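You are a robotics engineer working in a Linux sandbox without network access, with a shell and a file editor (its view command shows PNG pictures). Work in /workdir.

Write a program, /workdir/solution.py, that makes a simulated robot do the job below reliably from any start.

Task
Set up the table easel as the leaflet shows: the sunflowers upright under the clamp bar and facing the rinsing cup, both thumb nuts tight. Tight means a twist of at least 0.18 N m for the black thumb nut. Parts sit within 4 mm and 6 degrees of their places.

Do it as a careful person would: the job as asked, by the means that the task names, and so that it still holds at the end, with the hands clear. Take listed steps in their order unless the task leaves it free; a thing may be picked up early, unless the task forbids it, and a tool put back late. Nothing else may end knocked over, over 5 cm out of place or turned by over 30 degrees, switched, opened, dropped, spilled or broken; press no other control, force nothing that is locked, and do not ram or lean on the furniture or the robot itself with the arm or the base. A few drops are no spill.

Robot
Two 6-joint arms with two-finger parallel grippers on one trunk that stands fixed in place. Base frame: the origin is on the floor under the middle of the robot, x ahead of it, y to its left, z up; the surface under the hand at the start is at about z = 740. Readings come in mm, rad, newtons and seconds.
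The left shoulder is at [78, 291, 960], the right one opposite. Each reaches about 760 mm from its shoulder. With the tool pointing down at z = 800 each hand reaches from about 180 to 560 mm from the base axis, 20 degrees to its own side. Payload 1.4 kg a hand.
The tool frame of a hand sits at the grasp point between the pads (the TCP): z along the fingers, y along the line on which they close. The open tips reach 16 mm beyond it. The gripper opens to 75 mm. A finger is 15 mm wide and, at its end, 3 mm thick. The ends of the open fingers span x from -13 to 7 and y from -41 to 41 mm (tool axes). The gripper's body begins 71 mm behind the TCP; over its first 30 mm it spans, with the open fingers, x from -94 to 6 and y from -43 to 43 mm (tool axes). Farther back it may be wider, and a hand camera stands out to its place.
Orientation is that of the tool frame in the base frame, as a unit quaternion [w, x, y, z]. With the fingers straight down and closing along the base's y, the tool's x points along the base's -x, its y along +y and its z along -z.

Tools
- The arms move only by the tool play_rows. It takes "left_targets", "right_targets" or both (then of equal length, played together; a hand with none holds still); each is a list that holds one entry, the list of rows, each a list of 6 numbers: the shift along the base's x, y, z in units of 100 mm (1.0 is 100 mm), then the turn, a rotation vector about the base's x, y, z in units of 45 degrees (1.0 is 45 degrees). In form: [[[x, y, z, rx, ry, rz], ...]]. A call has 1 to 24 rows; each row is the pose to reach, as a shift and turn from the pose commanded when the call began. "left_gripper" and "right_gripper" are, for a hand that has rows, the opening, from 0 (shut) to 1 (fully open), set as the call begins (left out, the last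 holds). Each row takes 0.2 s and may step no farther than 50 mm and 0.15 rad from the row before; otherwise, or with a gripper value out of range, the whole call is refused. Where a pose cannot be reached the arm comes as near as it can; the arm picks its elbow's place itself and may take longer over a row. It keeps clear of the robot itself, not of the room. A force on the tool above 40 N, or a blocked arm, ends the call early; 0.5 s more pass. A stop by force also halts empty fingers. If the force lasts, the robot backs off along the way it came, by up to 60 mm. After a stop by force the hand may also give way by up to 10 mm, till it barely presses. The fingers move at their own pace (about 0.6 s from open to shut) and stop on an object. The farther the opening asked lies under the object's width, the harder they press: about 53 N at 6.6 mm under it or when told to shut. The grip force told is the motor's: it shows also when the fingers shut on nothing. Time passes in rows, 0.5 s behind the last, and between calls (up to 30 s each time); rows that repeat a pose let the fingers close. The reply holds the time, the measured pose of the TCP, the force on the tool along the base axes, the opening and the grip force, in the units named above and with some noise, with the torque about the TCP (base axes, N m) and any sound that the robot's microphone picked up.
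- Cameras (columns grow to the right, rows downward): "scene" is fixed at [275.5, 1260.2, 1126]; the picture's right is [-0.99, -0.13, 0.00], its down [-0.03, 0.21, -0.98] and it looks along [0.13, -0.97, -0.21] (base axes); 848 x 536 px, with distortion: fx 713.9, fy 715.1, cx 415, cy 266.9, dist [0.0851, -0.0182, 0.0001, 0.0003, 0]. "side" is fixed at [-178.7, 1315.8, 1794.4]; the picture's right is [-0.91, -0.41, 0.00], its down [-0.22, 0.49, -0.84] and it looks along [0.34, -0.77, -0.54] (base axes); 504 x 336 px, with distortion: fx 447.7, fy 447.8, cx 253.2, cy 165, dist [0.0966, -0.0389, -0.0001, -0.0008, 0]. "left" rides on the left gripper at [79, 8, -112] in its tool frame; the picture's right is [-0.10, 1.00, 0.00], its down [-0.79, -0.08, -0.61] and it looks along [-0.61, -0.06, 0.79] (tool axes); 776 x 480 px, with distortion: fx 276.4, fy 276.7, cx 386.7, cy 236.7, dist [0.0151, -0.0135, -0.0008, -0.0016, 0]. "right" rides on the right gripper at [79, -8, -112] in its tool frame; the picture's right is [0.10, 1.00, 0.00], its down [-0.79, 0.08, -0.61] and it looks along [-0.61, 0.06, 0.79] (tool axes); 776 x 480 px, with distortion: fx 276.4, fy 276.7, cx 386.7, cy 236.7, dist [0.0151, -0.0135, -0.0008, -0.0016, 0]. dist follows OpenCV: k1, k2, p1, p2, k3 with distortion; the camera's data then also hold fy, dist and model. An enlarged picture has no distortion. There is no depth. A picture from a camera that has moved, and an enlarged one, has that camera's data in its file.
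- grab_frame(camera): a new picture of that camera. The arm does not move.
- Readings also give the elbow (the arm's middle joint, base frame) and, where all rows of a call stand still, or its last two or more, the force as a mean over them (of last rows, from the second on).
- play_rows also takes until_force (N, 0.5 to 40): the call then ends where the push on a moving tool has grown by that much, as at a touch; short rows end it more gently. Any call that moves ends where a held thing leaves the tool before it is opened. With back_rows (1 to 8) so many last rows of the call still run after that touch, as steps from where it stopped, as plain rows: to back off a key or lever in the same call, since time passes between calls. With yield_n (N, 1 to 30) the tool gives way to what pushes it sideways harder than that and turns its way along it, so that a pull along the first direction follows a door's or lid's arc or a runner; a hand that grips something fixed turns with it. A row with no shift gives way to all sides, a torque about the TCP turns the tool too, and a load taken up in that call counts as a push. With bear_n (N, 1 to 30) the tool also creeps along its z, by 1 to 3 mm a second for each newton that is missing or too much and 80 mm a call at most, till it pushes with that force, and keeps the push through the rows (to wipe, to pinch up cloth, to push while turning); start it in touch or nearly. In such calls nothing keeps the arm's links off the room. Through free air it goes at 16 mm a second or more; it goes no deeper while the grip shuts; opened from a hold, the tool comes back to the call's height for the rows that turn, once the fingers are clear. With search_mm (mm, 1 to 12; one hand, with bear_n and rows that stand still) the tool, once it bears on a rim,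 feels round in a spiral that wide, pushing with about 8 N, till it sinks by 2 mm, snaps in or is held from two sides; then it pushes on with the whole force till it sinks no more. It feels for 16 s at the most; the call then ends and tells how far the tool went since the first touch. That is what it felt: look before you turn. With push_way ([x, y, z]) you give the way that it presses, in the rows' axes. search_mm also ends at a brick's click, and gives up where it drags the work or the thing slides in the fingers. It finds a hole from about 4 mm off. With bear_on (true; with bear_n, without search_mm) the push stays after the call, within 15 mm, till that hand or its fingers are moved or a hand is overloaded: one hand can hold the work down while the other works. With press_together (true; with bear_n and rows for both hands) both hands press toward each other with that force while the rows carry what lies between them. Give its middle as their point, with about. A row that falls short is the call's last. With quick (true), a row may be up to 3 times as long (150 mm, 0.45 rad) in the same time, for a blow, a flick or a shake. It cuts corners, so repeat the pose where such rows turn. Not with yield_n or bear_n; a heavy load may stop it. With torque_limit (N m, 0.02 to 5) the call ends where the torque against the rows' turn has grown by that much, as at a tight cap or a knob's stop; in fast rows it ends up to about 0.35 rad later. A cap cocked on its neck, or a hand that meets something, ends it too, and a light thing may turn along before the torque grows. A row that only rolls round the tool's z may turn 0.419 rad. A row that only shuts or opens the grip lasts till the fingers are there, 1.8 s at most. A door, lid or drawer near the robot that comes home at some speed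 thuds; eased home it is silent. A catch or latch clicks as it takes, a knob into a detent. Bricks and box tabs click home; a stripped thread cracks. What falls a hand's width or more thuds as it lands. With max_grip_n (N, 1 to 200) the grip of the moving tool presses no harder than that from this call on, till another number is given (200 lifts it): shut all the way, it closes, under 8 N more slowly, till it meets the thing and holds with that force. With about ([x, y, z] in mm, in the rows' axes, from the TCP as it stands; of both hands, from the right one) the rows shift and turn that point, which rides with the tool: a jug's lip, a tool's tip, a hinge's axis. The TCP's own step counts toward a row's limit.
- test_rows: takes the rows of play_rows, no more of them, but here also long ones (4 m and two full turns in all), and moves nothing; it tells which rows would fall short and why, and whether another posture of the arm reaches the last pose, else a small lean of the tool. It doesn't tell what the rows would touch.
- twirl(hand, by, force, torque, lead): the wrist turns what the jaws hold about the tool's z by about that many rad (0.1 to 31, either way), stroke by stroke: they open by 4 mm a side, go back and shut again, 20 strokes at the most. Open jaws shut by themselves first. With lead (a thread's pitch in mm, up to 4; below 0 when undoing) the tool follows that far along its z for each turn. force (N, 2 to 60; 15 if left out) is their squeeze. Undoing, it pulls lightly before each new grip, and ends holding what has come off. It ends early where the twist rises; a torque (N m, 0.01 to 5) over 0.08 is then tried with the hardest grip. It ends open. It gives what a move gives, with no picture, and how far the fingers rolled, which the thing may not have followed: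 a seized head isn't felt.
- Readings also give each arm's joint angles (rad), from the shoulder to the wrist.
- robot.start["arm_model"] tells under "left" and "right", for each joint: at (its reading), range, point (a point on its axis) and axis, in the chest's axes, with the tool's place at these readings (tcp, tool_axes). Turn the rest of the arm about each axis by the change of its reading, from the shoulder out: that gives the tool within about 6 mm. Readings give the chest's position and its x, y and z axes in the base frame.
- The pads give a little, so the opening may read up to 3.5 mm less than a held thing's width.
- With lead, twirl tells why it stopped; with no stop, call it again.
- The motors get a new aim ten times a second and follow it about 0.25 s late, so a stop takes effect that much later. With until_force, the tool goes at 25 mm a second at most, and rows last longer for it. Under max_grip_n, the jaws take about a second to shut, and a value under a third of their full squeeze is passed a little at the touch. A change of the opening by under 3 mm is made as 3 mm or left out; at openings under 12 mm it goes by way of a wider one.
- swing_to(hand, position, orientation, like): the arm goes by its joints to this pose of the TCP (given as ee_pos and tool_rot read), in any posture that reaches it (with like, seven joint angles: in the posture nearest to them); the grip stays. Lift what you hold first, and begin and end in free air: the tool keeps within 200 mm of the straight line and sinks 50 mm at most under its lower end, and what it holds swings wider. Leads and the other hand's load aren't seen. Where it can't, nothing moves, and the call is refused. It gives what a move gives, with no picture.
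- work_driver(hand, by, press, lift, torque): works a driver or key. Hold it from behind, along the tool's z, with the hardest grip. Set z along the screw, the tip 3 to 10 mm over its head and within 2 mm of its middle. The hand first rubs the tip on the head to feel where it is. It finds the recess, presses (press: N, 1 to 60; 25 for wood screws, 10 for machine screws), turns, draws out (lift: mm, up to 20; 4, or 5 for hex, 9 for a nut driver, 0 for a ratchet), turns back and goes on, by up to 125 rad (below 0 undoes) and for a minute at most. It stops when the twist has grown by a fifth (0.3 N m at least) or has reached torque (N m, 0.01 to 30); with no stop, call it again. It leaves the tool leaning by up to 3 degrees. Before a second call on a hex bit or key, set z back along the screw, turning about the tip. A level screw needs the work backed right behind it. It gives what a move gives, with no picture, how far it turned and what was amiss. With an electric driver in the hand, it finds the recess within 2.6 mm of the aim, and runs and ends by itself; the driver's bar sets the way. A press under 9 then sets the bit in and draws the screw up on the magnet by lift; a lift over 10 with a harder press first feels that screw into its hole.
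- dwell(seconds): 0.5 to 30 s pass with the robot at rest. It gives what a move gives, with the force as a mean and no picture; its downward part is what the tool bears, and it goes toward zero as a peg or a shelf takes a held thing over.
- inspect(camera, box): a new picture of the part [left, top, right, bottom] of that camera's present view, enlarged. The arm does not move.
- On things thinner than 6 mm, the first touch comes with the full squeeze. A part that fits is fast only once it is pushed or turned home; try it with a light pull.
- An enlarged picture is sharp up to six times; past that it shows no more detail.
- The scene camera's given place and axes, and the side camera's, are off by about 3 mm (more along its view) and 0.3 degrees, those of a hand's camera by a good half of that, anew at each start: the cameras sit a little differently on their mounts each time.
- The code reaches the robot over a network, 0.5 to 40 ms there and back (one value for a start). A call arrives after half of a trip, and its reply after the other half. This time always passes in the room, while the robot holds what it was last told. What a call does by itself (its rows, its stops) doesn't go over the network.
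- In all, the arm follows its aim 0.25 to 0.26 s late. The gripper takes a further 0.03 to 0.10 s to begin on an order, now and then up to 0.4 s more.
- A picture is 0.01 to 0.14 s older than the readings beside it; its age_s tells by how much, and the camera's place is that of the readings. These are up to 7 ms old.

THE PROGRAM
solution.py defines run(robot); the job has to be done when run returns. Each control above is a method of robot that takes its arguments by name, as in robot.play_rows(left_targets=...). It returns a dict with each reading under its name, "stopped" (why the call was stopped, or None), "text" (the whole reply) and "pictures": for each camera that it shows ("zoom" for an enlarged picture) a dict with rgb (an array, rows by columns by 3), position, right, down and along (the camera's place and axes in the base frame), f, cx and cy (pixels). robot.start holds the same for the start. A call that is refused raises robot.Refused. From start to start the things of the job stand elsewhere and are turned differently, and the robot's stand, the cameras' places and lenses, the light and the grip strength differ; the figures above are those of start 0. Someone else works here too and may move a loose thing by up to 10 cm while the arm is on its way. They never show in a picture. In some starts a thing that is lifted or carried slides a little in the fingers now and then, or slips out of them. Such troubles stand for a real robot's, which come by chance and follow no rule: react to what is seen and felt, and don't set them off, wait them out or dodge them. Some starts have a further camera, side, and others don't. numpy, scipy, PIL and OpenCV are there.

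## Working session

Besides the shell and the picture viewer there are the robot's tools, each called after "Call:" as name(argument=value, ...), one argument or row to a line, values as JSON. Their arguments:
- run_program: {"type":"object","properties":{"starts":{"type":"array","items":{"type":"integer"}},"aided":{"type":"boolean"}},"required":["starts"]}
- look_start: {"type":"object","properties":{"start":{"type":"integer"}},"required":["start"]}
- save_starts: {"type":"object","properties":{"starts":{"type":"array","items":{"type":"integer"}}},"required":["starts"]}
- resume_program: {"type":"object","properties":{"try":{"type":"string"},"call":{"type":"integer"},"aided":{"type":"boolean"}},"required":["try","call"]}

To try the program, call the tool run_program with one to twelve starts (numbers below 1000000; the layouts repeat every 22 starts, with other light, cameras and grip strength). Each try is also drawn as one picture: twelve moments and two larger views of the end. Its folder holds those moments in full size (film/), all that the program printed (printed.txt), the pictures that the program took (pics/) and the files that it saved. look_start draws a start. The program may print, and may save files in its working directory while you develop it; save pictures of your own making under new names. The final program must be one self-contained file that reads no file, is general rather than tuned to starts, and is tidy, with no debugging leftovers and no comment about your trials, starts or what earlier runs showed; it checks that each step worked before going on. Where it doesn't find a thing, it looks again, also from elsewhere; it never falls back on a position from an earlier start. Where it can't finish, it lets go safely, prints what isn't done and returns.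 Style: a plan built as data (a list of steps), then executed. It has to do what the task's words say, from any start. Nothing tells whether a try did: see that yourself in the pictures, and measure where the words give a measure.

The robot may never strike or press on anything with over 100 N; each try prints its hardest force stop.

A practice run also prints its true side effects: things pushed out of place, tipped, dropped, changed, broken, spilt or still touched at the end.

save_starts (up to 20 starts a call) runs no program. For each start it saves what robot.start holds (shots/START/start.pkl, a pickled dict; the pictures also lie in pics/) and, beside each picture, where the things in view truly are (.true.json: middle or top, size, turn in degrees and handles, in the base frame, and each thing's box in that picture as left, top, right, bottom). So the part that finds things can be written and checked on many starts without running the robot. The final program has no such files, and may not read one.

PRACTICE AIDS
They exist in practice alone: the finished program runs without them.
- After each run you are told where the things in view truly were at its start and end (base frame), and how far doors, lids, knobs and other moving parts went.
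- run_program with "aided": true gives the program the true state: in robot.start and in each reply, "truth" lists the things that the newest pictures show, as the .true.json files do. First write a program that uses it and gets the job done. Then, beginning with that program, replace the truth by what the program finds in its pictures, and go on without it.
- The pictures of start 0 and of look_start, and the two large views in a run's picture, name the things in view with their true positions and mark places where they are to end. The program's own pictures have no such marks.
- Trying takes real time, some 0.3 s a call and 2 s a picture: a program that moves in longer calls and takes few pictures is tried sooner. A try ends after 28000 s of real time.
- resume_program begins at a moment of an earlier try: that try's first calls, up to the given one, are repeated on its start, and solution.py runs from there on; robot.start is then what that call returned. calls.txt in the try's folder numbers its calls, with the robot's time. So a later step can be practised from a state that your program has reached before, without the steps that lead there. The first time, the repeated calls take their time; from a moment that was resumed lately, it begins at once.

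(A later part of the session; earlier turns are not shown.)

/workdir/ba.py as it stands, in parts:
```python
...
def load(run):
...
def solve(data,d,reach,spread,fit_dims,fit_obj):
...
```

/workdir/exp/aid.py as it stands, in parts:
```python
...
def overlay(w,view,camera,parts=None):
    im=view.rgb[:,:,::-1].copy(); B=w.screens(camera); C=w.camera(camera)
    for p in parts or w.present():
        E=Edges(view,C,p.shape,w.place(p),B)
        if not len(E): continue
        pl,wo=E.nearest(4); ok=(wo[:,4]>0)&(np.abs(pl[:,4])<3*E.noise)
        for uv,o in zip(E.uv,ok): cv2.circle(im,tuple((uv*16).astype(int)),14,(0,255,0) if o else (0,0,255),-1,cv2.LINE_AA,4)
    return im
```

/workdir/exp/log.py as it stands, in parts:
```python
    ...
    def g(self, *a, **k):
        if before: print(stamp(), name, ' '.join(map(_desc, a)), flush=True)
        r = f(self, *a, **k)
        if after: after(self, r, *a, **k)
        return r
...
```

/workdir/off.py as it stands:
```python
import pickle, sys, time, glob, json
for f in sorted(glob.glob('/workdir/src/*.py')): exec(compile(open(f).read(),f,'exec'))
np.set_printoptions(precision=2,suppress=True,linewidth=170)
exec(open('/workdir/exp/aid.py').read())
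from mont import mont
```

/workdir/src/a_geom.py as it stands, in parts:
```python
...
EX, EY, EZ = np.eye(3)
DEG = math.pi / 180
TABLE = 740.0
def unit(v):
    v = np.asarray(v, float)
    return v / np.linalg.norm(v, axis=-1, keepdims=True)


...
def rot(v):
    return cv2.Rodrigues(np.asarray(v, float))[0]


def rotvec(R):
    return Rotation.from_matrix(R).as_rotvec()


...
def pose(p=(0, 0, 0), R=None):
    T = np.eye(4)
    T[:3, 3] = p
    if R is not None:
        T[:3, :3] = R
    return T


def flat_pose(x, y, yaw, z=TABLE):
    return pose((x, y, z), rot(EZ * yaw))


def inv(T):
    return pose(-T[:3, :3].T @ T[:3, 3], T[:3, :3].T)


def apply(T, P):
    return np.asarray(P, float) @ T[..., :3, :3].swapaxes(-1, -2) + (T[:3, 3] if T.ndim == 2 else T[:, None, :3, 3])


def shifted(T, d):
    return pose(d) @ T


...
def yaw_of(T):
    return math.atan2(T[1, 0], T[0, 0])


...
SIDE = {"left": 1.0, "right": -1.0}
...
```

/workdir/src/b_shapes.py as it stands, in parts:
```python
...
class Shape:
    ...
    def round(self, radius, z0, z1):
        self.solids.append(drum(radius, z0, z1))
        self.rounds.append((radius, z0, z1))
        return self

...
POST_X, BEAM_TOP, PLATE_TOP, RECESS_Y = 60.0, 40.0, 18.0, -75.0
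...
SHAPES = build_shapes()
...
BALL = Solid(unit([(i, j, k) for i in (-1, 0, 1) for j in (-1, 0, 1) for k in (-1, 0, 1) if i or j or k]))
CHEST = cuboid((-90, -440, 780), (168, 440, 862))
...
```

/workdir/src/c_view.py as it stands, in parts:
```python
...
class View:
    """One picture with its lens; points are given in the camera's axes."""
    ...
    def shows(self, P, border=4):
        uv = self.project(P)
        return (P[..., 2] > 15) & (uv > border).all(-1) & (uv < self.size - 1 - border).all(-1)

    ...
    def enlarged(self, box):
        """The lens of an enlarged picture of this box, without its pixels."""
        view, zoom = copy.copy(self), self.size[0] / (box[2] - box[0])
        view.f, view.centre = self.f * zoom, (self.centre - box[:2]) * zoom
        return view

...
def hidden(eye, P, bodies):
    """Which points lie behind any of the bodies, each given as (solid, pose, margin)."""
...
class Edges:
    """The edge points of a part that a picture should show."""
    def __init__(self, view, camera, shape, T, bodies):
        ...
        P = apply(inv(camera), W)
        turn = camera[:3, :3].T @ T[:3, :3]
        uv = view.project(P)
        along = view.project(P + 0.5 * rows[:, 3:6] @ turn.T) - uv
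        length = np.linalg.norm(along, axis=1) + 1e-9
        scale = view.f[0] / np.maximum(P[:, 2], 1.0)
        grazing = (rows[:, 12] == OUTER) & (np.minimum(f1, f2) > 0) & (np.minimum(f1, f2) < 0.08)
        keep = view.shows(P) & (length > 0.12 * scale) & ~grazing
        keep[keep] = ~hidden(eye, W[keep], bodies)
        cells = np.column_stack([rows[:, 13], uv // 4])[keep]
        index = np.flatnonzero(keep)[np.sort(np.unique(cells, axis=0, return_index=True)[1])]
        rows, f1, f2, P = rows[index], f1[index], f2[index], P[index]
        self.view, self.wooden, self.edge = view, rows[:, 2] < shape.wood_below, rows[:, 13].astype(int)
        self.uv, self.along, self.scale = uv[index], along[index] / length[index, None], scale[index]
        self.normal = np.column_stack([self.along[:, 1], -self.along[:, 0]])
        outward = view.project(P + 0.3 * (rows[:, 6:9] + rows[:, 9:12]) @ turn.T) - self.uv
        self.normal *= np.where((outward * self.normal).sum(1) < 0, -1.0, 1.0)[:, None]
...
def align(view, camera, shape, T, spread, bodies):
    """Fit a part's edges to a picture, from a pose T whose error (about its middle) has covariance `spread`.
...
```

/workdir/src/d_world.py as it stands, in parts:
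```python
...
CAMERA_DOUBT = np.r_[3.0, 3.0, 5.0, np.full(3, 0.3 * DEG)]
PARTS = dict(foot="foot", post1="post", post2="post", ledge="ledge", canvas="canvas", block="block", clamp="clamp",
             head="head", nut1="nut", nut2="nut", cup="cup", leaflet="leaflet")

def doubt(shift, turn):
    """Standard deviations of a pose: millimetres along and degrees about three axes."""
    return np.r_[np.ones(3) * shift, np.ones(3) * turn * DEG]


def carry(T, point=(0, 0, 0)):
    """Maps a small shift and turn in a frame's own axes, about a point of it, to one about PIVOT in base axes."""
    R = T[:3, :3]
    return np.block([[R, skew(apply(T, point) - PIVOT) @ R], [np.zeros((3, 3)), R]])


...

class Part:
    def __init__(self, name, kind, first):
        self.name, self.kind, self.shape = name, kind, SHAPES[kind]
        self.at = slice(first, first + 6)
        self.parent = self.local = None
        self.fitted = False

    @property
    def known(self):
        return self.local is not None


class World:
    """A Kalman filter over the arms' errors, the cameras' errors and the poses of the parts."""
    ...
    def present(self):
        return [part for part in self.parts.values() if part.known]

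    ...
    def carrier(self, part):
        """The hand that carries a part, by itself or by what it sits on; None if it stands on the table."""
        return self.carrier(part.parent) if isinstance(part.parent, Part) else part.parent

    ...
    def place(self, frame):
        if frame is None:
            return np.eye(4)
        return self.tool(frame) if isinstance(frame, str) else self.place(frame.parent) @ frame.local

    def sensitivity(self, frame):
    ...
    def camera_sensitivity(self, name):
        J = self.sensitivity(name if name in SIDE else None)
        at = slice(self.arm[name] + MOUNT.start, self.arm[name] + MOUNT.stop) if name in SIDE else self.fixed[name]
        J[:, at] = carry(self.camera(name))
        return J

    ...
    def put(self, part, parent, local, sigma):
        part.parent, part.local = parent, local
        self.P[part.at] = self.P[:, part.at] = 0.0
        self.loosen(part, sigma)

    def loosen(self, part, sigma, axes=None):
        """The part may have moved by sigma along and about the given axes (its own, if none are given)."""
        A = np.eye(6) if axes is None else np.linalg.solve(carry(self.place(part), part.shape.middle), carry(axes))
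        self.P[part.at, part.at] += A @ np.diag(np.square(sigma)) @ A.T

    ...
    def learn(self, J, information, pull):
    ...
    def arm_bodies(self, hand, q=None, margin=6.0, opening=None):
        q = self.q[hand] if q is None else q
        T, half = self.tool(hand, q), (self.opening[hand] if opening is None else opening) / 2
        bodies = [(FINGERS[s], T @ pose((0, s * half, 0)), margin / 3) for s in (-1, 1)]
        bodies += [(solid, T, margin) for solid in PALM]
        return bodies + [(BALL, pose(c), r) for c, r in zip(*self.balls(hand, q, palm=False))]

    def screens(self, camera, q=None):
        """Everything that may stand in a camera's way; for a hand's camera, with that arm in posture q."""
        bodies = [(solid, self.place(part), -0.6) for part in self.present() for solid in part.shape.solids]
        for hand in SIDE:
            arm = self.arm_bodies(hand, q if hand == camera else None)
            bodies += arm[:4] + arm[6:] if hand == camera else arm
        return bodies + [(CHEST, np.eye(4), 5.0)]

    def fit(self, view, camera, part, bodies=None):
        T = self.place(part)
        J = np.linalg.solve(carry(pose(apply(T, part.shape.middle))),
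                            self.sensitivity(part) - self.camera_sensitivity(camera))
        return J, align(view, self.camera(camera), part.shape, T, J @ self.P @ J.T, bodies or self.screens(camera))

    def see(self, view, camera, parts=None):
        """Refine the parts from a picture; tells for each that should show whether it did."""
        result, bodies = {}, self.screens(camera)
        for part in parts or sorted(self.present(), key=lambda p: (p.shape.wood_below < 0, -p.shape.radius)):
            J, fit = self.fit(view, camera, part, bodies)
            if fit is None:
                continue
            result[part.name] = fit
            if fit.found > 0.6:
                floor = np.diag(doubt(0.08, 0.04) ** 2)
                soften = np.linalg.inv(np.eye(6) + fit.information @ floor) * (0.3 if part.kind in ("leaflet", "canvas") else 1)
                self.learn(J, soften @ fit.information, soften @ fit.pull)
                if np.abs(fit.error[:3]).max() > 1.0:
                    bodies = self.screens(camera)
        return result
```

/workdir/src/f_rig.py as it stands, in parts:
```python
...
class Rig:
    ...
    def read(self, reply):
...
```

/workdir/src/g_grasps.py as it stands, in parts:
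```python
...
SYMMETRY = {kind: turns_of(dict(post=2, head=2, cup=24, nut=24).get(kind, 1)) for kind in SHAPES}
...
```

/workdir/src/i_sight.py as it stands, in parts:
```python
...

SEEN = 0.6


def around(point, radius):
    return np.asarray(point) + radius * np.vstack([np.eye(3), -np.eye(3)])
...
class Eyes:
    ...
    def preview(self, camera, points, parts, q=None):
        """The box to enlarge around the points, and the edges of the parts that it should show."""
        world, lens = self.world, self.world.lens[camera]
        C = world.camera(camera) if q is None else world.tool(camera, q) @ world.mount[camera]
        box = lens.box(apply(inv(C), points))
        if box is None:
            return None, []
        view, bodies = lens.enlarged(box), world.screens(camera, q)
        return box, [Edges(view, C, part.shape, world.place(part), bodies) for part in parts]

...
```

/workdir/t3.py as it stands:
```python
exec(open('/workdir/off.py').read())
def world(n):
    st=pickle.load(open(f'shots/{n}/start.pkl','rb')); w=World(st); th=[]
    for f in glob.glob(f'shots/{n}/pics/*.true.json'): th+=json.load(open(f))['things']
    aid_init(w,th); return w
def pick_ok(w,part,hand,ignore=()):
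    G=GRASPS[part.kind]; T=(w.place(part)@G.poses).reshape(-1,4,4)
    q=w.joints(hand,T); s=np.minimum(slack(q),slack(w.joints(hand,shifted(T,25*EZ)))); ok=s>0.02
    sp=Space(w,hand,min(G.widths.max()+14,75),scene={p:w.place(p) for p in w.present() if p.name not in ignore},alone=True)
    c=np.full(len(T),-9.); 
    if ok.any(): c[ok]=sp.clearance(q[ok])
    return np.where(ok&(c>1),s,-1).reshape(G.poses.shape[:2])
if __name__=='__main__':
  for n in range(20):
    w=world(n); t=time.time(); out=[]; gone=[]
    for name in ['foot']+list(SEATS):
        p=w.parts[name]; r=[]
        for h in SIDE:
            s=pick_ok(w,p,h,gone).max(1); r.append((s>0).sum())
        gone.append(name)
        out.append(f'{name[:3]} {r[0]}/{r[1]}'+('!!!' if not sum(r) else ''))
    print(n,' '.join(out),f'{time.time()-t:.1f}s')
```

```bash
cd /workdir && export OMP_NUM_THREADS=1 OPENBLAS_NUM_THREADS=1; python3 - <<'EOF'
s=open('src/c_view.py').read()
s=s.replace("keep[keep] = ~hidden(eye, W[keep], bodies)","keep[keep] = ~hidden(eye, W[keep], bodies + [(solid, T, -0.6) for solid in shape.solids])")
open('src/c_view.py','w').write(s)

s=open('src/d_world.py').read()
s=s.replace("        self.fitted = False\n","        self.sure = self.fitted = False\n")
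s=s.replace("        part.parent, part.local = parent, local\n        self.P[part.at]","        part.parent, part.local, part.sure = parent, local, True\n        self.P[part.at]")
s=s[:s.index('    def screens(')]+'''    def screens(self, camera, q=None):
        """Everything that may stand in a camera's way, by owner; for a hand's camera, with that arm in posture q."""
        bodies = {part: [(solid, T, -0.6) for T in [self.place(part)] for solid in part.shape.solids]
                  for part in self.present() if part.sure}
        for hand in SIDE:
            arm = self.arm_bodies(hand, q if hand == camera else None)
            bodies[hand] = arm[:4] + arm[6:] if hand == camera else arm
        return {**bodies, None: [(CHEST, np.eye(4), 5.0)]}

    def fit(self, view, camera, part, screens=None, spread=None):
        T = self.place(part)
        J = np.linalg.solve(carry(pose(apply(T, part.shape.middle))),
                            self.sensitivity(part) - self.camera_sensitivity(camera))
        spread = J @ self.P @ J.T if spread is None else spread
        return J, align(view, self.camera(camera), part.shape, T, spread, besides(screens or self.screens(camera), part))

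    def take_in(self, part, J, fit):
        floor = np.diag((doubt(1.0, 0.3) if part.kind == "leaflet" else doubt(0.08, 0.04)) ** 2)
        soften = np.linalg.inv(np.eye(6) + fit.information @ floor) * (0.3 if part.kind in ("leaflet", "canvas") else 1.0)
        self.learn(J, soften @ fit.information, soften @ fit.pull)

    def see(self, view, camera, parts=None):
        """Refine the parts from a picture; returns the fit of each that should show in it."""
        result, screens = {}, self.screens(camera)
        for part in parts or sorted(self.present(), key=lambda p: (p.shape.wood_below < 0, -p.shape.radius)):
            J, fit = self.fit(view, camera, part, screens) if part.sure else (None, None)
            if fit is None:
                continue
            result[part.name] = fit
            if fit.found > SEEN:
                self.take_in(part, J, fit)
                if np.abs(fit.error[:3]).max() > 1.0:
                    screens = self.screens(camera)
        return result
'''
s=s.replace('''class Part:''','''def besides(screens, part):
    return [body for owner, bodies in screens.items() if owner is not part for body in bodies]


class Part:''')
s=s.replace("PIVOT = ","SEEN = 0.62\nPIVOT = ",1)
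open('src/d_world.py','w').write(s)

s=open('src/i_sight.py').read()
s=s.replace("SEEN = 0.6\n\n\n","")
s=s.replace('''        view, bodies = lens.enlarged(box), world.screens(camera, q)
        return box, [Edges(view, C, part.shape, world.place(part), bodies) for part in parts]''','''        view, screens = lens.enlarged(box), world.screens(camera, q)
        return box, [Edges(view, C, part.shape, world.place(part), besides(screens, part)) for part in parts]''')
open('src/i_sight.py','w').write(s)
s=open('exp/aid.py').read()
s=s.replace("E=Edges(view,C,p.shape,w.place(p),B)","E=Edges(view,C,p.shape,w.place(p),besides(B,p))")
open('exp/aid.py','w').write(s)
EOF
cat > src/i_tfind.py <<'EOF'
# ---------------------------------------------------------------- finding the parts

MAP_CELL, MAP_CORNER, MAP_SIZE = 3.0, np.array([150.0, -690.0]), (460, 290)
ROUGH = np.diag(doubt((6.0, 6.0, 5.0), (2.5, 2.5, 3.0)) ** 2)
Guess = namedtuple("Guess", "score pose outline picture")


class Outline:
    """The footprint of a part that rests on the table in one way, as a template for each heading."""

    def __init__(self, kind, turn, rise=0.0):
        shape, rest = SHAPES[kind], pose(R=rot(turn))
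        corners = apply(rest, shape.corners)
        self.rest = shifted(rest, -np.r_[apply(rest, shape.middle)[:2], corners[:, 2].min() - rise])
        self.paint = dict(nut="black", cup="grey", canvas="any", leaflet="any").get(kind, "wood")
        top = np.ptp(corners[:, 2]) + rise
        self.levels = dict(foot=(1, PLATE_TOP), leaflet=(1,)).get(kind, (20, 75, top - 2) if top > 100 else (0.3 * top, top - 1))
        self.round = bool(shape.rounds) and kind != "post" and abs(rest[2, 2]) > 0.9
        self.headings = np.arange(0, 1 if self.round else 360 if kind == "foot" else 180, 5) * DEG
        self.flips = (0.0,) if self.round or kind in ("foot", "head", "block") else (0.0, math.pi)
        self.corners = [apply(self.rest, solid.corners) for solid in shape.solids]
        self.half = int(np.linalg.norm(np.vstack(self.corners)[:, :2], axis=1).max() / MAP_CELL) + 6

    def template(self, heading):
        inside = np.zeros((2 * self.half + 1,) * 2, np.uint8)
        for corners in self.corners:
            cells = (corners @ rot(EZ * heading).T)[:, :2] / MAP_CELL + self.half
            cv2.fillConvexPoly(inside, cv2.convexHull(np.rint(cells * 16).astype(np.int32)), 1, shift=4)
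        away = cv2.distanceTransform(1 - inside, cv2.DIST_L2, 3)
        ring = (away > 0.5) & (away < 4.2)
        return (inside / inside.sum() - ring / ring.sum()).astype(np.float32)


def build_outlines():
    """For each kind: how it is laid out, and then how else it may lie after a fall."""
    up, over, left, right = 0 * EX, math.pi * EX, -math.pi / 2 * EX, math.pi / 2 * EX
    turns = dict(foot=[up], post=[left, math.pi / 2 * EY], ledge=[up, over, left, right], clamp=[up, over, left, right],
                 head=[up, over, left], nut=[up, over], cup=[up, over, left], block=[up], leaflet=[up])
    outlines = {kind: [Outline(kind, turn) for turn in some] for kind, some in turns.items()}
    return {**outlines, "canvas": [Outline("canvas", up, 6.0)] + [Outline("canvas", turn) for turn in (left, right)]}


OUTLINES = build_outlines()


class Picture:
    """A view's colours, sorted into kinds of paint and laid out as maps of the table."""

    def __init__(self, world, view, camera):
        self.world, self.view, self.camera = world, view, camera
        rgb = view.smooth + 6.0
        tones = np.dstack([np.log(rgb[..., 0] / rgb[..., 1]), np.log(rgb[..., 2] / rgb[..., 1]), np.log(rgb.mean(-1))])
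        uv, shown = self.project(0.0)
        samples = tones[uv[..., 1].astype(int), uv[..., 0].astype(int)][60:-60, 50:150][shown[60:-60, 50:150]]
        samples = samples[samples[:, 0] < -0.1]
        self.table = np.median(samples, axis=0) if len(samples) > 200 else np.array([-0.23, -0.13, 4.7])
        red, blue, light = np.moveaxis(tones - self.table, -1, 0)
        coloured, wood = (np.hypot(red, blue) - 0.1) / 0.05, (red - blue - 0.4) / 0.12
        grey = np.minimum(coloured, -wood)
        paints = dict(any=coloured, wood=wood, grey=grey, black=np.minimum(-wood, (-0.42 - light) / 0.12))
        self.paints = {name: np.clip(mask, -1, 1).astype(np.float32) for name, mask in paints.items()}
        self.sky = blue - red > 0.06

    def project(self, level):
        y, x = np.indices(MAP_SIZE) * MAP_CELL
        P = np.dstack([x + MAP_CORNER[0], y + MAP_CORNER[1], np.full(MAP_SIZE, TABLE + level)])
        P = apply(inv(self.world.camera(self.camera)), P.reshape(-1, 3))
        uv = np.clip(self.view.project(P), 0, self.view.size - 1).astype(np.float32)
        return uv.reshape(MAP_SIZE + (2,)), self.view.shows(P).reshape(MAP_SIZE)

    def uncovered(self):
        """Where the picture shows neither the robot nor a part that is known already."""
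        free, back = np.ones(self.view.rgb.shape[:2], np.uint8), inv(self.world.camera(self.camera))
        for owner, bodies in self.world.screens(self.camera).items():
            for solid, T, grow in bodies if getattr(owner, "kind", None) != "block" else ():
                P = apply(back @ T, solid.corners * (grow if solid is BALL else 1.0))
                if (P[:, 2] > 5).sum() > 2:
                    cv2.fillConvexPoly(free, cv2.convexHull(self.view.project(P[P[:, 2] > 5]).astype(np.int32)), 0)
        return cv2.erode(free, np.ones((3, 3), np.uint8))

    def guesses(self, outline, count=3):
        mask, column = self.paints[outline.paint] * self.uncovered(), np.ones(MAP_SIZE, np.float32)
        for level in outline.levels:
            uv, shown = self.project(level)
            column = np.minimum(column, cv2.remap(mask, uv[..., 0], uv[..., 1], cv2.INTER_LINEAR) * shown)
        if (column > 0.5).sum() < 20:
            return []
        scores = np.array([cv2.filter2D(column, -1, outline.template(a), borderType=cv2.BORDER_CONSTANT) for a in outline.headings])
        best, found = scores.max(0), []
        for _ in range(count):
            j, i = np.unravel_index(best.argmax(), MAP_SIZE)
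            if best[j, i] > 0.55:
                T = flat_pose(*(MAP_CORNER + MAP_CELL * np.array([i, j])), outline.headings[scores[:, j, i].argmax()])
                found.append(Guess(float(best[j, i]), T, outline, self))
            best[max(j - 10, 0):j + 11, max(i - 10, 0):i + 11] = 0.0
        return found

    def faces_right(self, T):
        """Whether the canvas, posed like this, shows its blue sky or its plain back as it should; 0 if neither shows."""
        camera = self.world.camera(self.camera)
        sight = unit(apply(inv(T), camera[:3, 3]) - SHAPES["canvas"].middle)
        W = apply(T, [(x, 7.6 * np.sign(sight[1]), z) for x in range(-80, 81, 10) for z in range(40, 125, 10)])
        P = apply(inv(camera), W)
        shown = self.view.shows(P) & ~hidden(camera[:3, 3], W, besides(self.world.screens(self.camera), self.world.parts["canvas"]))
        if abs(sight[1]) < 0.12 or shown.sum() < 30:
            return 0.0
        u, v = self.view.project(P[shown]).astype(int).T
        return shown.sum() * abs(sight[1]) * (1 if (self.sky[v, u].mean() > 0.2) == (sight[1] < 0) else -1)


class Finder:
    def __init__(self, rig):
        self.rig, self.world = rig, rig.world

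    def scan(self, cameras, fallen=False):
        """Take pictures and look in them for every part whose place is not known."""
        world, views = self.world, [(self.rig.picture(camera), camera) for camera in cameras]
        best = {}
        for view, camera in views:
            for name, fit in world.see(view, camera).items():
                best[name] = max(best.get(name, 0.0), fit.found)
        for part in world.present():
            if best.get(part.name, 1.0) < 0.35 and part.parent is None:
                part.sure = False
        pictures = [Picture(world, view, camera) for view, camera in views]
        for part in world.parts.values():
            if not part.sure and not world.carrier(part) and self.find(part, pictures, OUTLINES[part.kind][:None if fallen else 1]):
                for view, camera in views:
                    world.see(view, camera, [part])

    def trials(self, part, guess, view, centre=None):
        """Fits of a guess's possible poses to a view, the best first, each as (share found, pose)."""
        world, camera = self.world, guess.picture.camera
        bodies, results = besides(world.screens(camera), part), []
        for flip in guess.outline.flips:
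            T = guess.pose @ flat_pose(0, 0, flip, 0) @ guess.outline.rest
            fit = align(view, world.camera(camera), part.shape, T, ROUGH * (6 if part.kind == "leaflet" else 1), bodies)
            results.append((fit.found * fit.support / (fit.support + 1.0) if fit else 0.0, T))
        return sorted(results, key=lambda result: -result[0])

    def find(self, part, pictures, outlines):
        """Try the likeliest spots for a part, each in an enlarged picture."""
        world, guesses = self.world, []
        for picture in pictures:
            if picture.camera in SIDE or max([guess.score for guess in guesses], default=0.0) < 1.35:
                guesses += [guess for outline in outlines for guess in picture.guesses(outline)]
        guesses = sorted(guesses, key=lambda guess: -guess.score)[:4 + 2 * len(outlines)]
        ranks = [self.trials(part, guess, guess.picture.view)[0][0] + 0.25 * guess.score for guess in guesses]
        for k in np.argsort(ranks)[::-1][:3]:
            guess, camera = guesses[k], guesses[k].picture.camera
            corners = apply(inv(world.camera(camera)) @ guess.pose @ guess.outline.rest,
                            part.shape.middle + (part.shape.corners - part.shape.middle) * (1 + 25 / part.shape.radius))
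            box = world.lens[camera].box(corners)
            if ranks[k] < 0.7 or box is None:
                continue
            view = self.rig.picture(camera, box)
            alike = [g for g in guesses if g.picture is guess.picture and np.linalg.norm((g.pose - guess.pose)[:3, 3]) < 20]
            found, T, guess = max(((*trial, g) for g in alike for trial in self.trials(part, g, view)), key=lambda trial: trial[0])
            if part.kind == "canvas" and T[2, 2] > 0.9:
                vote = sum(picture.faces_right(T) for picture in pictures)
                found, T = found * (vote != 0), T if vote > 0 else T @ SYMMETRY["post"][1]
            if found > (0.5 if part.kind == "leaflet" else 0.64):
                self.adopt(part, T, view, camera)
                return True
        return False

    def adopt(self, part, T, view, camera):
        world, standing = self.world, part.kind == "canvas" and T[2, 2] > 0.9
        world.put(part, None, T, doubt((0.02, 0.02, 0.3), (2.0, 0.1, 0.02)) if standing else doubt(0.05, 0.02))
        world.loosen(part, doubt((60, 60, 0), (0, 0, 8)), pose(apply(T, part.shape.middle)))
        J, fit = world.fit(view, camera, part, spread=ROUGH * (6 if part.kind == "leaflet" else 1))
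        if fit:
            world.take_in(part, J, fit)
EOF
python3 - <<'EOF'
s=open('/workdir/src/d_world.py').read()
s=s.replace('''PARTS = dict(foot="foot", post1="post", post2="post", ledge="ledge", canvas="canvas", block="block", clamp="clamp",
             head="head", nut1="nut", nut2="nut", cup="cup", leaflet="leaflet")''','''PARTS = dict(foot="foot", leaflet="leaflet", canvas="canvas", block="block", ledge="ledge", post1="post", post2="post",
             clamp="clamp", head="head", cup="cup", nut1="nut", nut2="nut")''')
open('/workdir/src/d_world.py','w').write(s)
EOF
cat > t11.py <<'EOF'
exec(open('/workdir/t3.py').read().split("if __name__")[0])
class Still:
    def __init__(s,st): s.start=st; s.n=0
    def grab_frame(s,camera): return dict(pictures={camera:s.start['pictures'][camera]})
    def inspect(s,camera,box):
        s.n+=1; p=s.start['pictures'][camera]; v=View(p); z=min(v.size[0]/(box[2]-box[0]),1.3)
        c=(np.array(box[:2])+box[2:])/2; e=dict(p,f=p['f']*z,fy=p['f']*z,dist=np.zeros(5)); size=(np.array(box[2:])-box[:2])*z
        e['cx'],e['cy']=(v.centre-box[:2])*z; y,x=np.indices(size.astype(int)[::-1])
        uv=v.project(np.dstack([(x-e['cx'])/e['f'],(y-e['cy'])/e['f'],np.ones(x.shape)])*100).astype(np.float32)
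        e['rgb']=cv2.remap(v.rgb,uv[...,0],uv[...,1],cv2.INTER_CUBIC); return dict(pictures={'zoom':e})
for n in map(int,sys.argv[1:]):
    tw=world(n); st=pickle.load(open(f'shots/{n}/start.pkl','rb')); w=World(st); r=Still(st); t=time.time()
    Finder(Rig(r,w)).scan([c for c in('left','right','scene','side') if c in w.lens]); out=[]
    for p in w.parts.values():
        if not p.known: out.append(p.name+':MISSING'); continue
        if p.kind=='leaflet': out.append(f'leaf {apply(p.local,p.shape.middle)[:2].round()} {yaw_of(p.local)/DEG:.0f}'); continue
        e=min((np.linalg.norm(apply(p.local,p.shape.middle)-apply(o.local,p.shape.middle)),min(np.linalg.norm(rotvec((inv(p.local)@o.local@S)[:3,:3])) for S in SYMMETRY['post' if p.kind=='block' else p.kind])/DEG) for o in tw.present() if o.kind==p.kind)
        if e[0]>7 or e[1]>(3 if p.kind not in('nut','cup') else 9): out.append(f'{p.name}:{e[0]:.0f}mm/{e[1]:.0f}deg')
    print(n,' '.join(out),r.n,f'{time.time()-t:.0f}s',flush=True)
    if len(sys.argv)==2: cv2.imwrite('v.png',np.vstack([np.hstack([cv2.resize(overlay(w,w.lens[c],c),(776,480)) for c in cs]) for cs in(('left','right'),('scene','side' if 'side' in w.lens else 'scene'))]))
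EOF
(timeout 560 python3 t11.py 0 1 2 3 4 5 6 7 8 9 > /tmp/a.txt 2>&1 &) ; timeout 560 python3 t11.py 10 11 12 13 14 15 16 17 18 19 > /tmp/b.txt 2>&1; sleep 15; cat /tmp/a.txt /tmp/b.txt
```

```text
0 leaflet:MISSING canvas:MISSING post1:17mm/0deg post2:19mm/0deg 14 8s
1 foot:7mm/0deg leaf [806. -25.] -91 canvas:323mm/3deg block:MISSING ledge:7mm/0deg post2:7mm/0deg clamp:8mm/1deg 13 7s
2 leaf [846. -22.] -91 canvas:801mm/75deg head:MISSING 12 9s
3 leaf [ 853. -214.] -81 canvas:443mm/26deg block:MISSING 16 8s
4 leaf [ 825. -184.] -85 canvas:437mm/172deg block:MISSING post2:25mm/1deg 14 8s
5 leaf [ 806. -171.] -90 canvas:581mm/157deg 12 8s
6 leaf [ 745. -138.] -82 canvas:MISSING block:MISSING post2:193mm/116deg head:670mm/13deg 17 8s
7 leaf [805. -88.] -92 canvas:387mm/33deg block:MISSING 14 8s
8 leaf [445. 651.] 1 canvas:728mm/3deg block:257mm/16deg post2:19mm/0deg 14 9s
9 leaf [ 841. -161.] -86 canvas:455mm/12deg post1:MISSING post2:MISSING 14 8s
10 foot:7mm/1deg leaf [745.  61.] -86 canvas:MISSING block:MISSING post1:7mm/0deg post2:16mm/0deg clamp:8mm/0deg head:687mm/59deg cup:8mm/2deg nut1:7mm/4deg 17 8s
11 leaflet:MISSING canvas:MISSING block:269mm/25deg post1:MISSING post2:MISSING 13 9s
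12 leaf [ 847. -157.] -82 canvas:44mm/1deg block:MISSING post2:21mm/0deg 13 8s
13 leaf [ 703. -289.] -90 post1:20mm/0deg 12 8s
14 leaf [720. -55.] -88 canvas:MISSING block:MISSING post2:24mm/0deg 16 8s
15 leaf [ 745. -249.] -94 post1:20mm/0deg 12 8s
16 leaf [ 688. -200.] -89 canvas:MISSING block:269mm/12deg 14 7s
17 leaf [ 736. -150.] -92 block:168mm/41deg post1:22mm/0deg post2:16mm/0deg 13 8s
18 foot:8mm/0deg leaf [ 817. -101.] -93 canvas:715mm/163deg block:299mm/35deg ledge:10mm/1deg post1:7mm/1deg post2:8mm/0deg clamp:12mm/0deg head:8mm/1deg cup:7mm/5deg 13 8s
19 leaf [ 831. -339.] -98 canvas:803mm/97deg block:MISSING 14 8s
```

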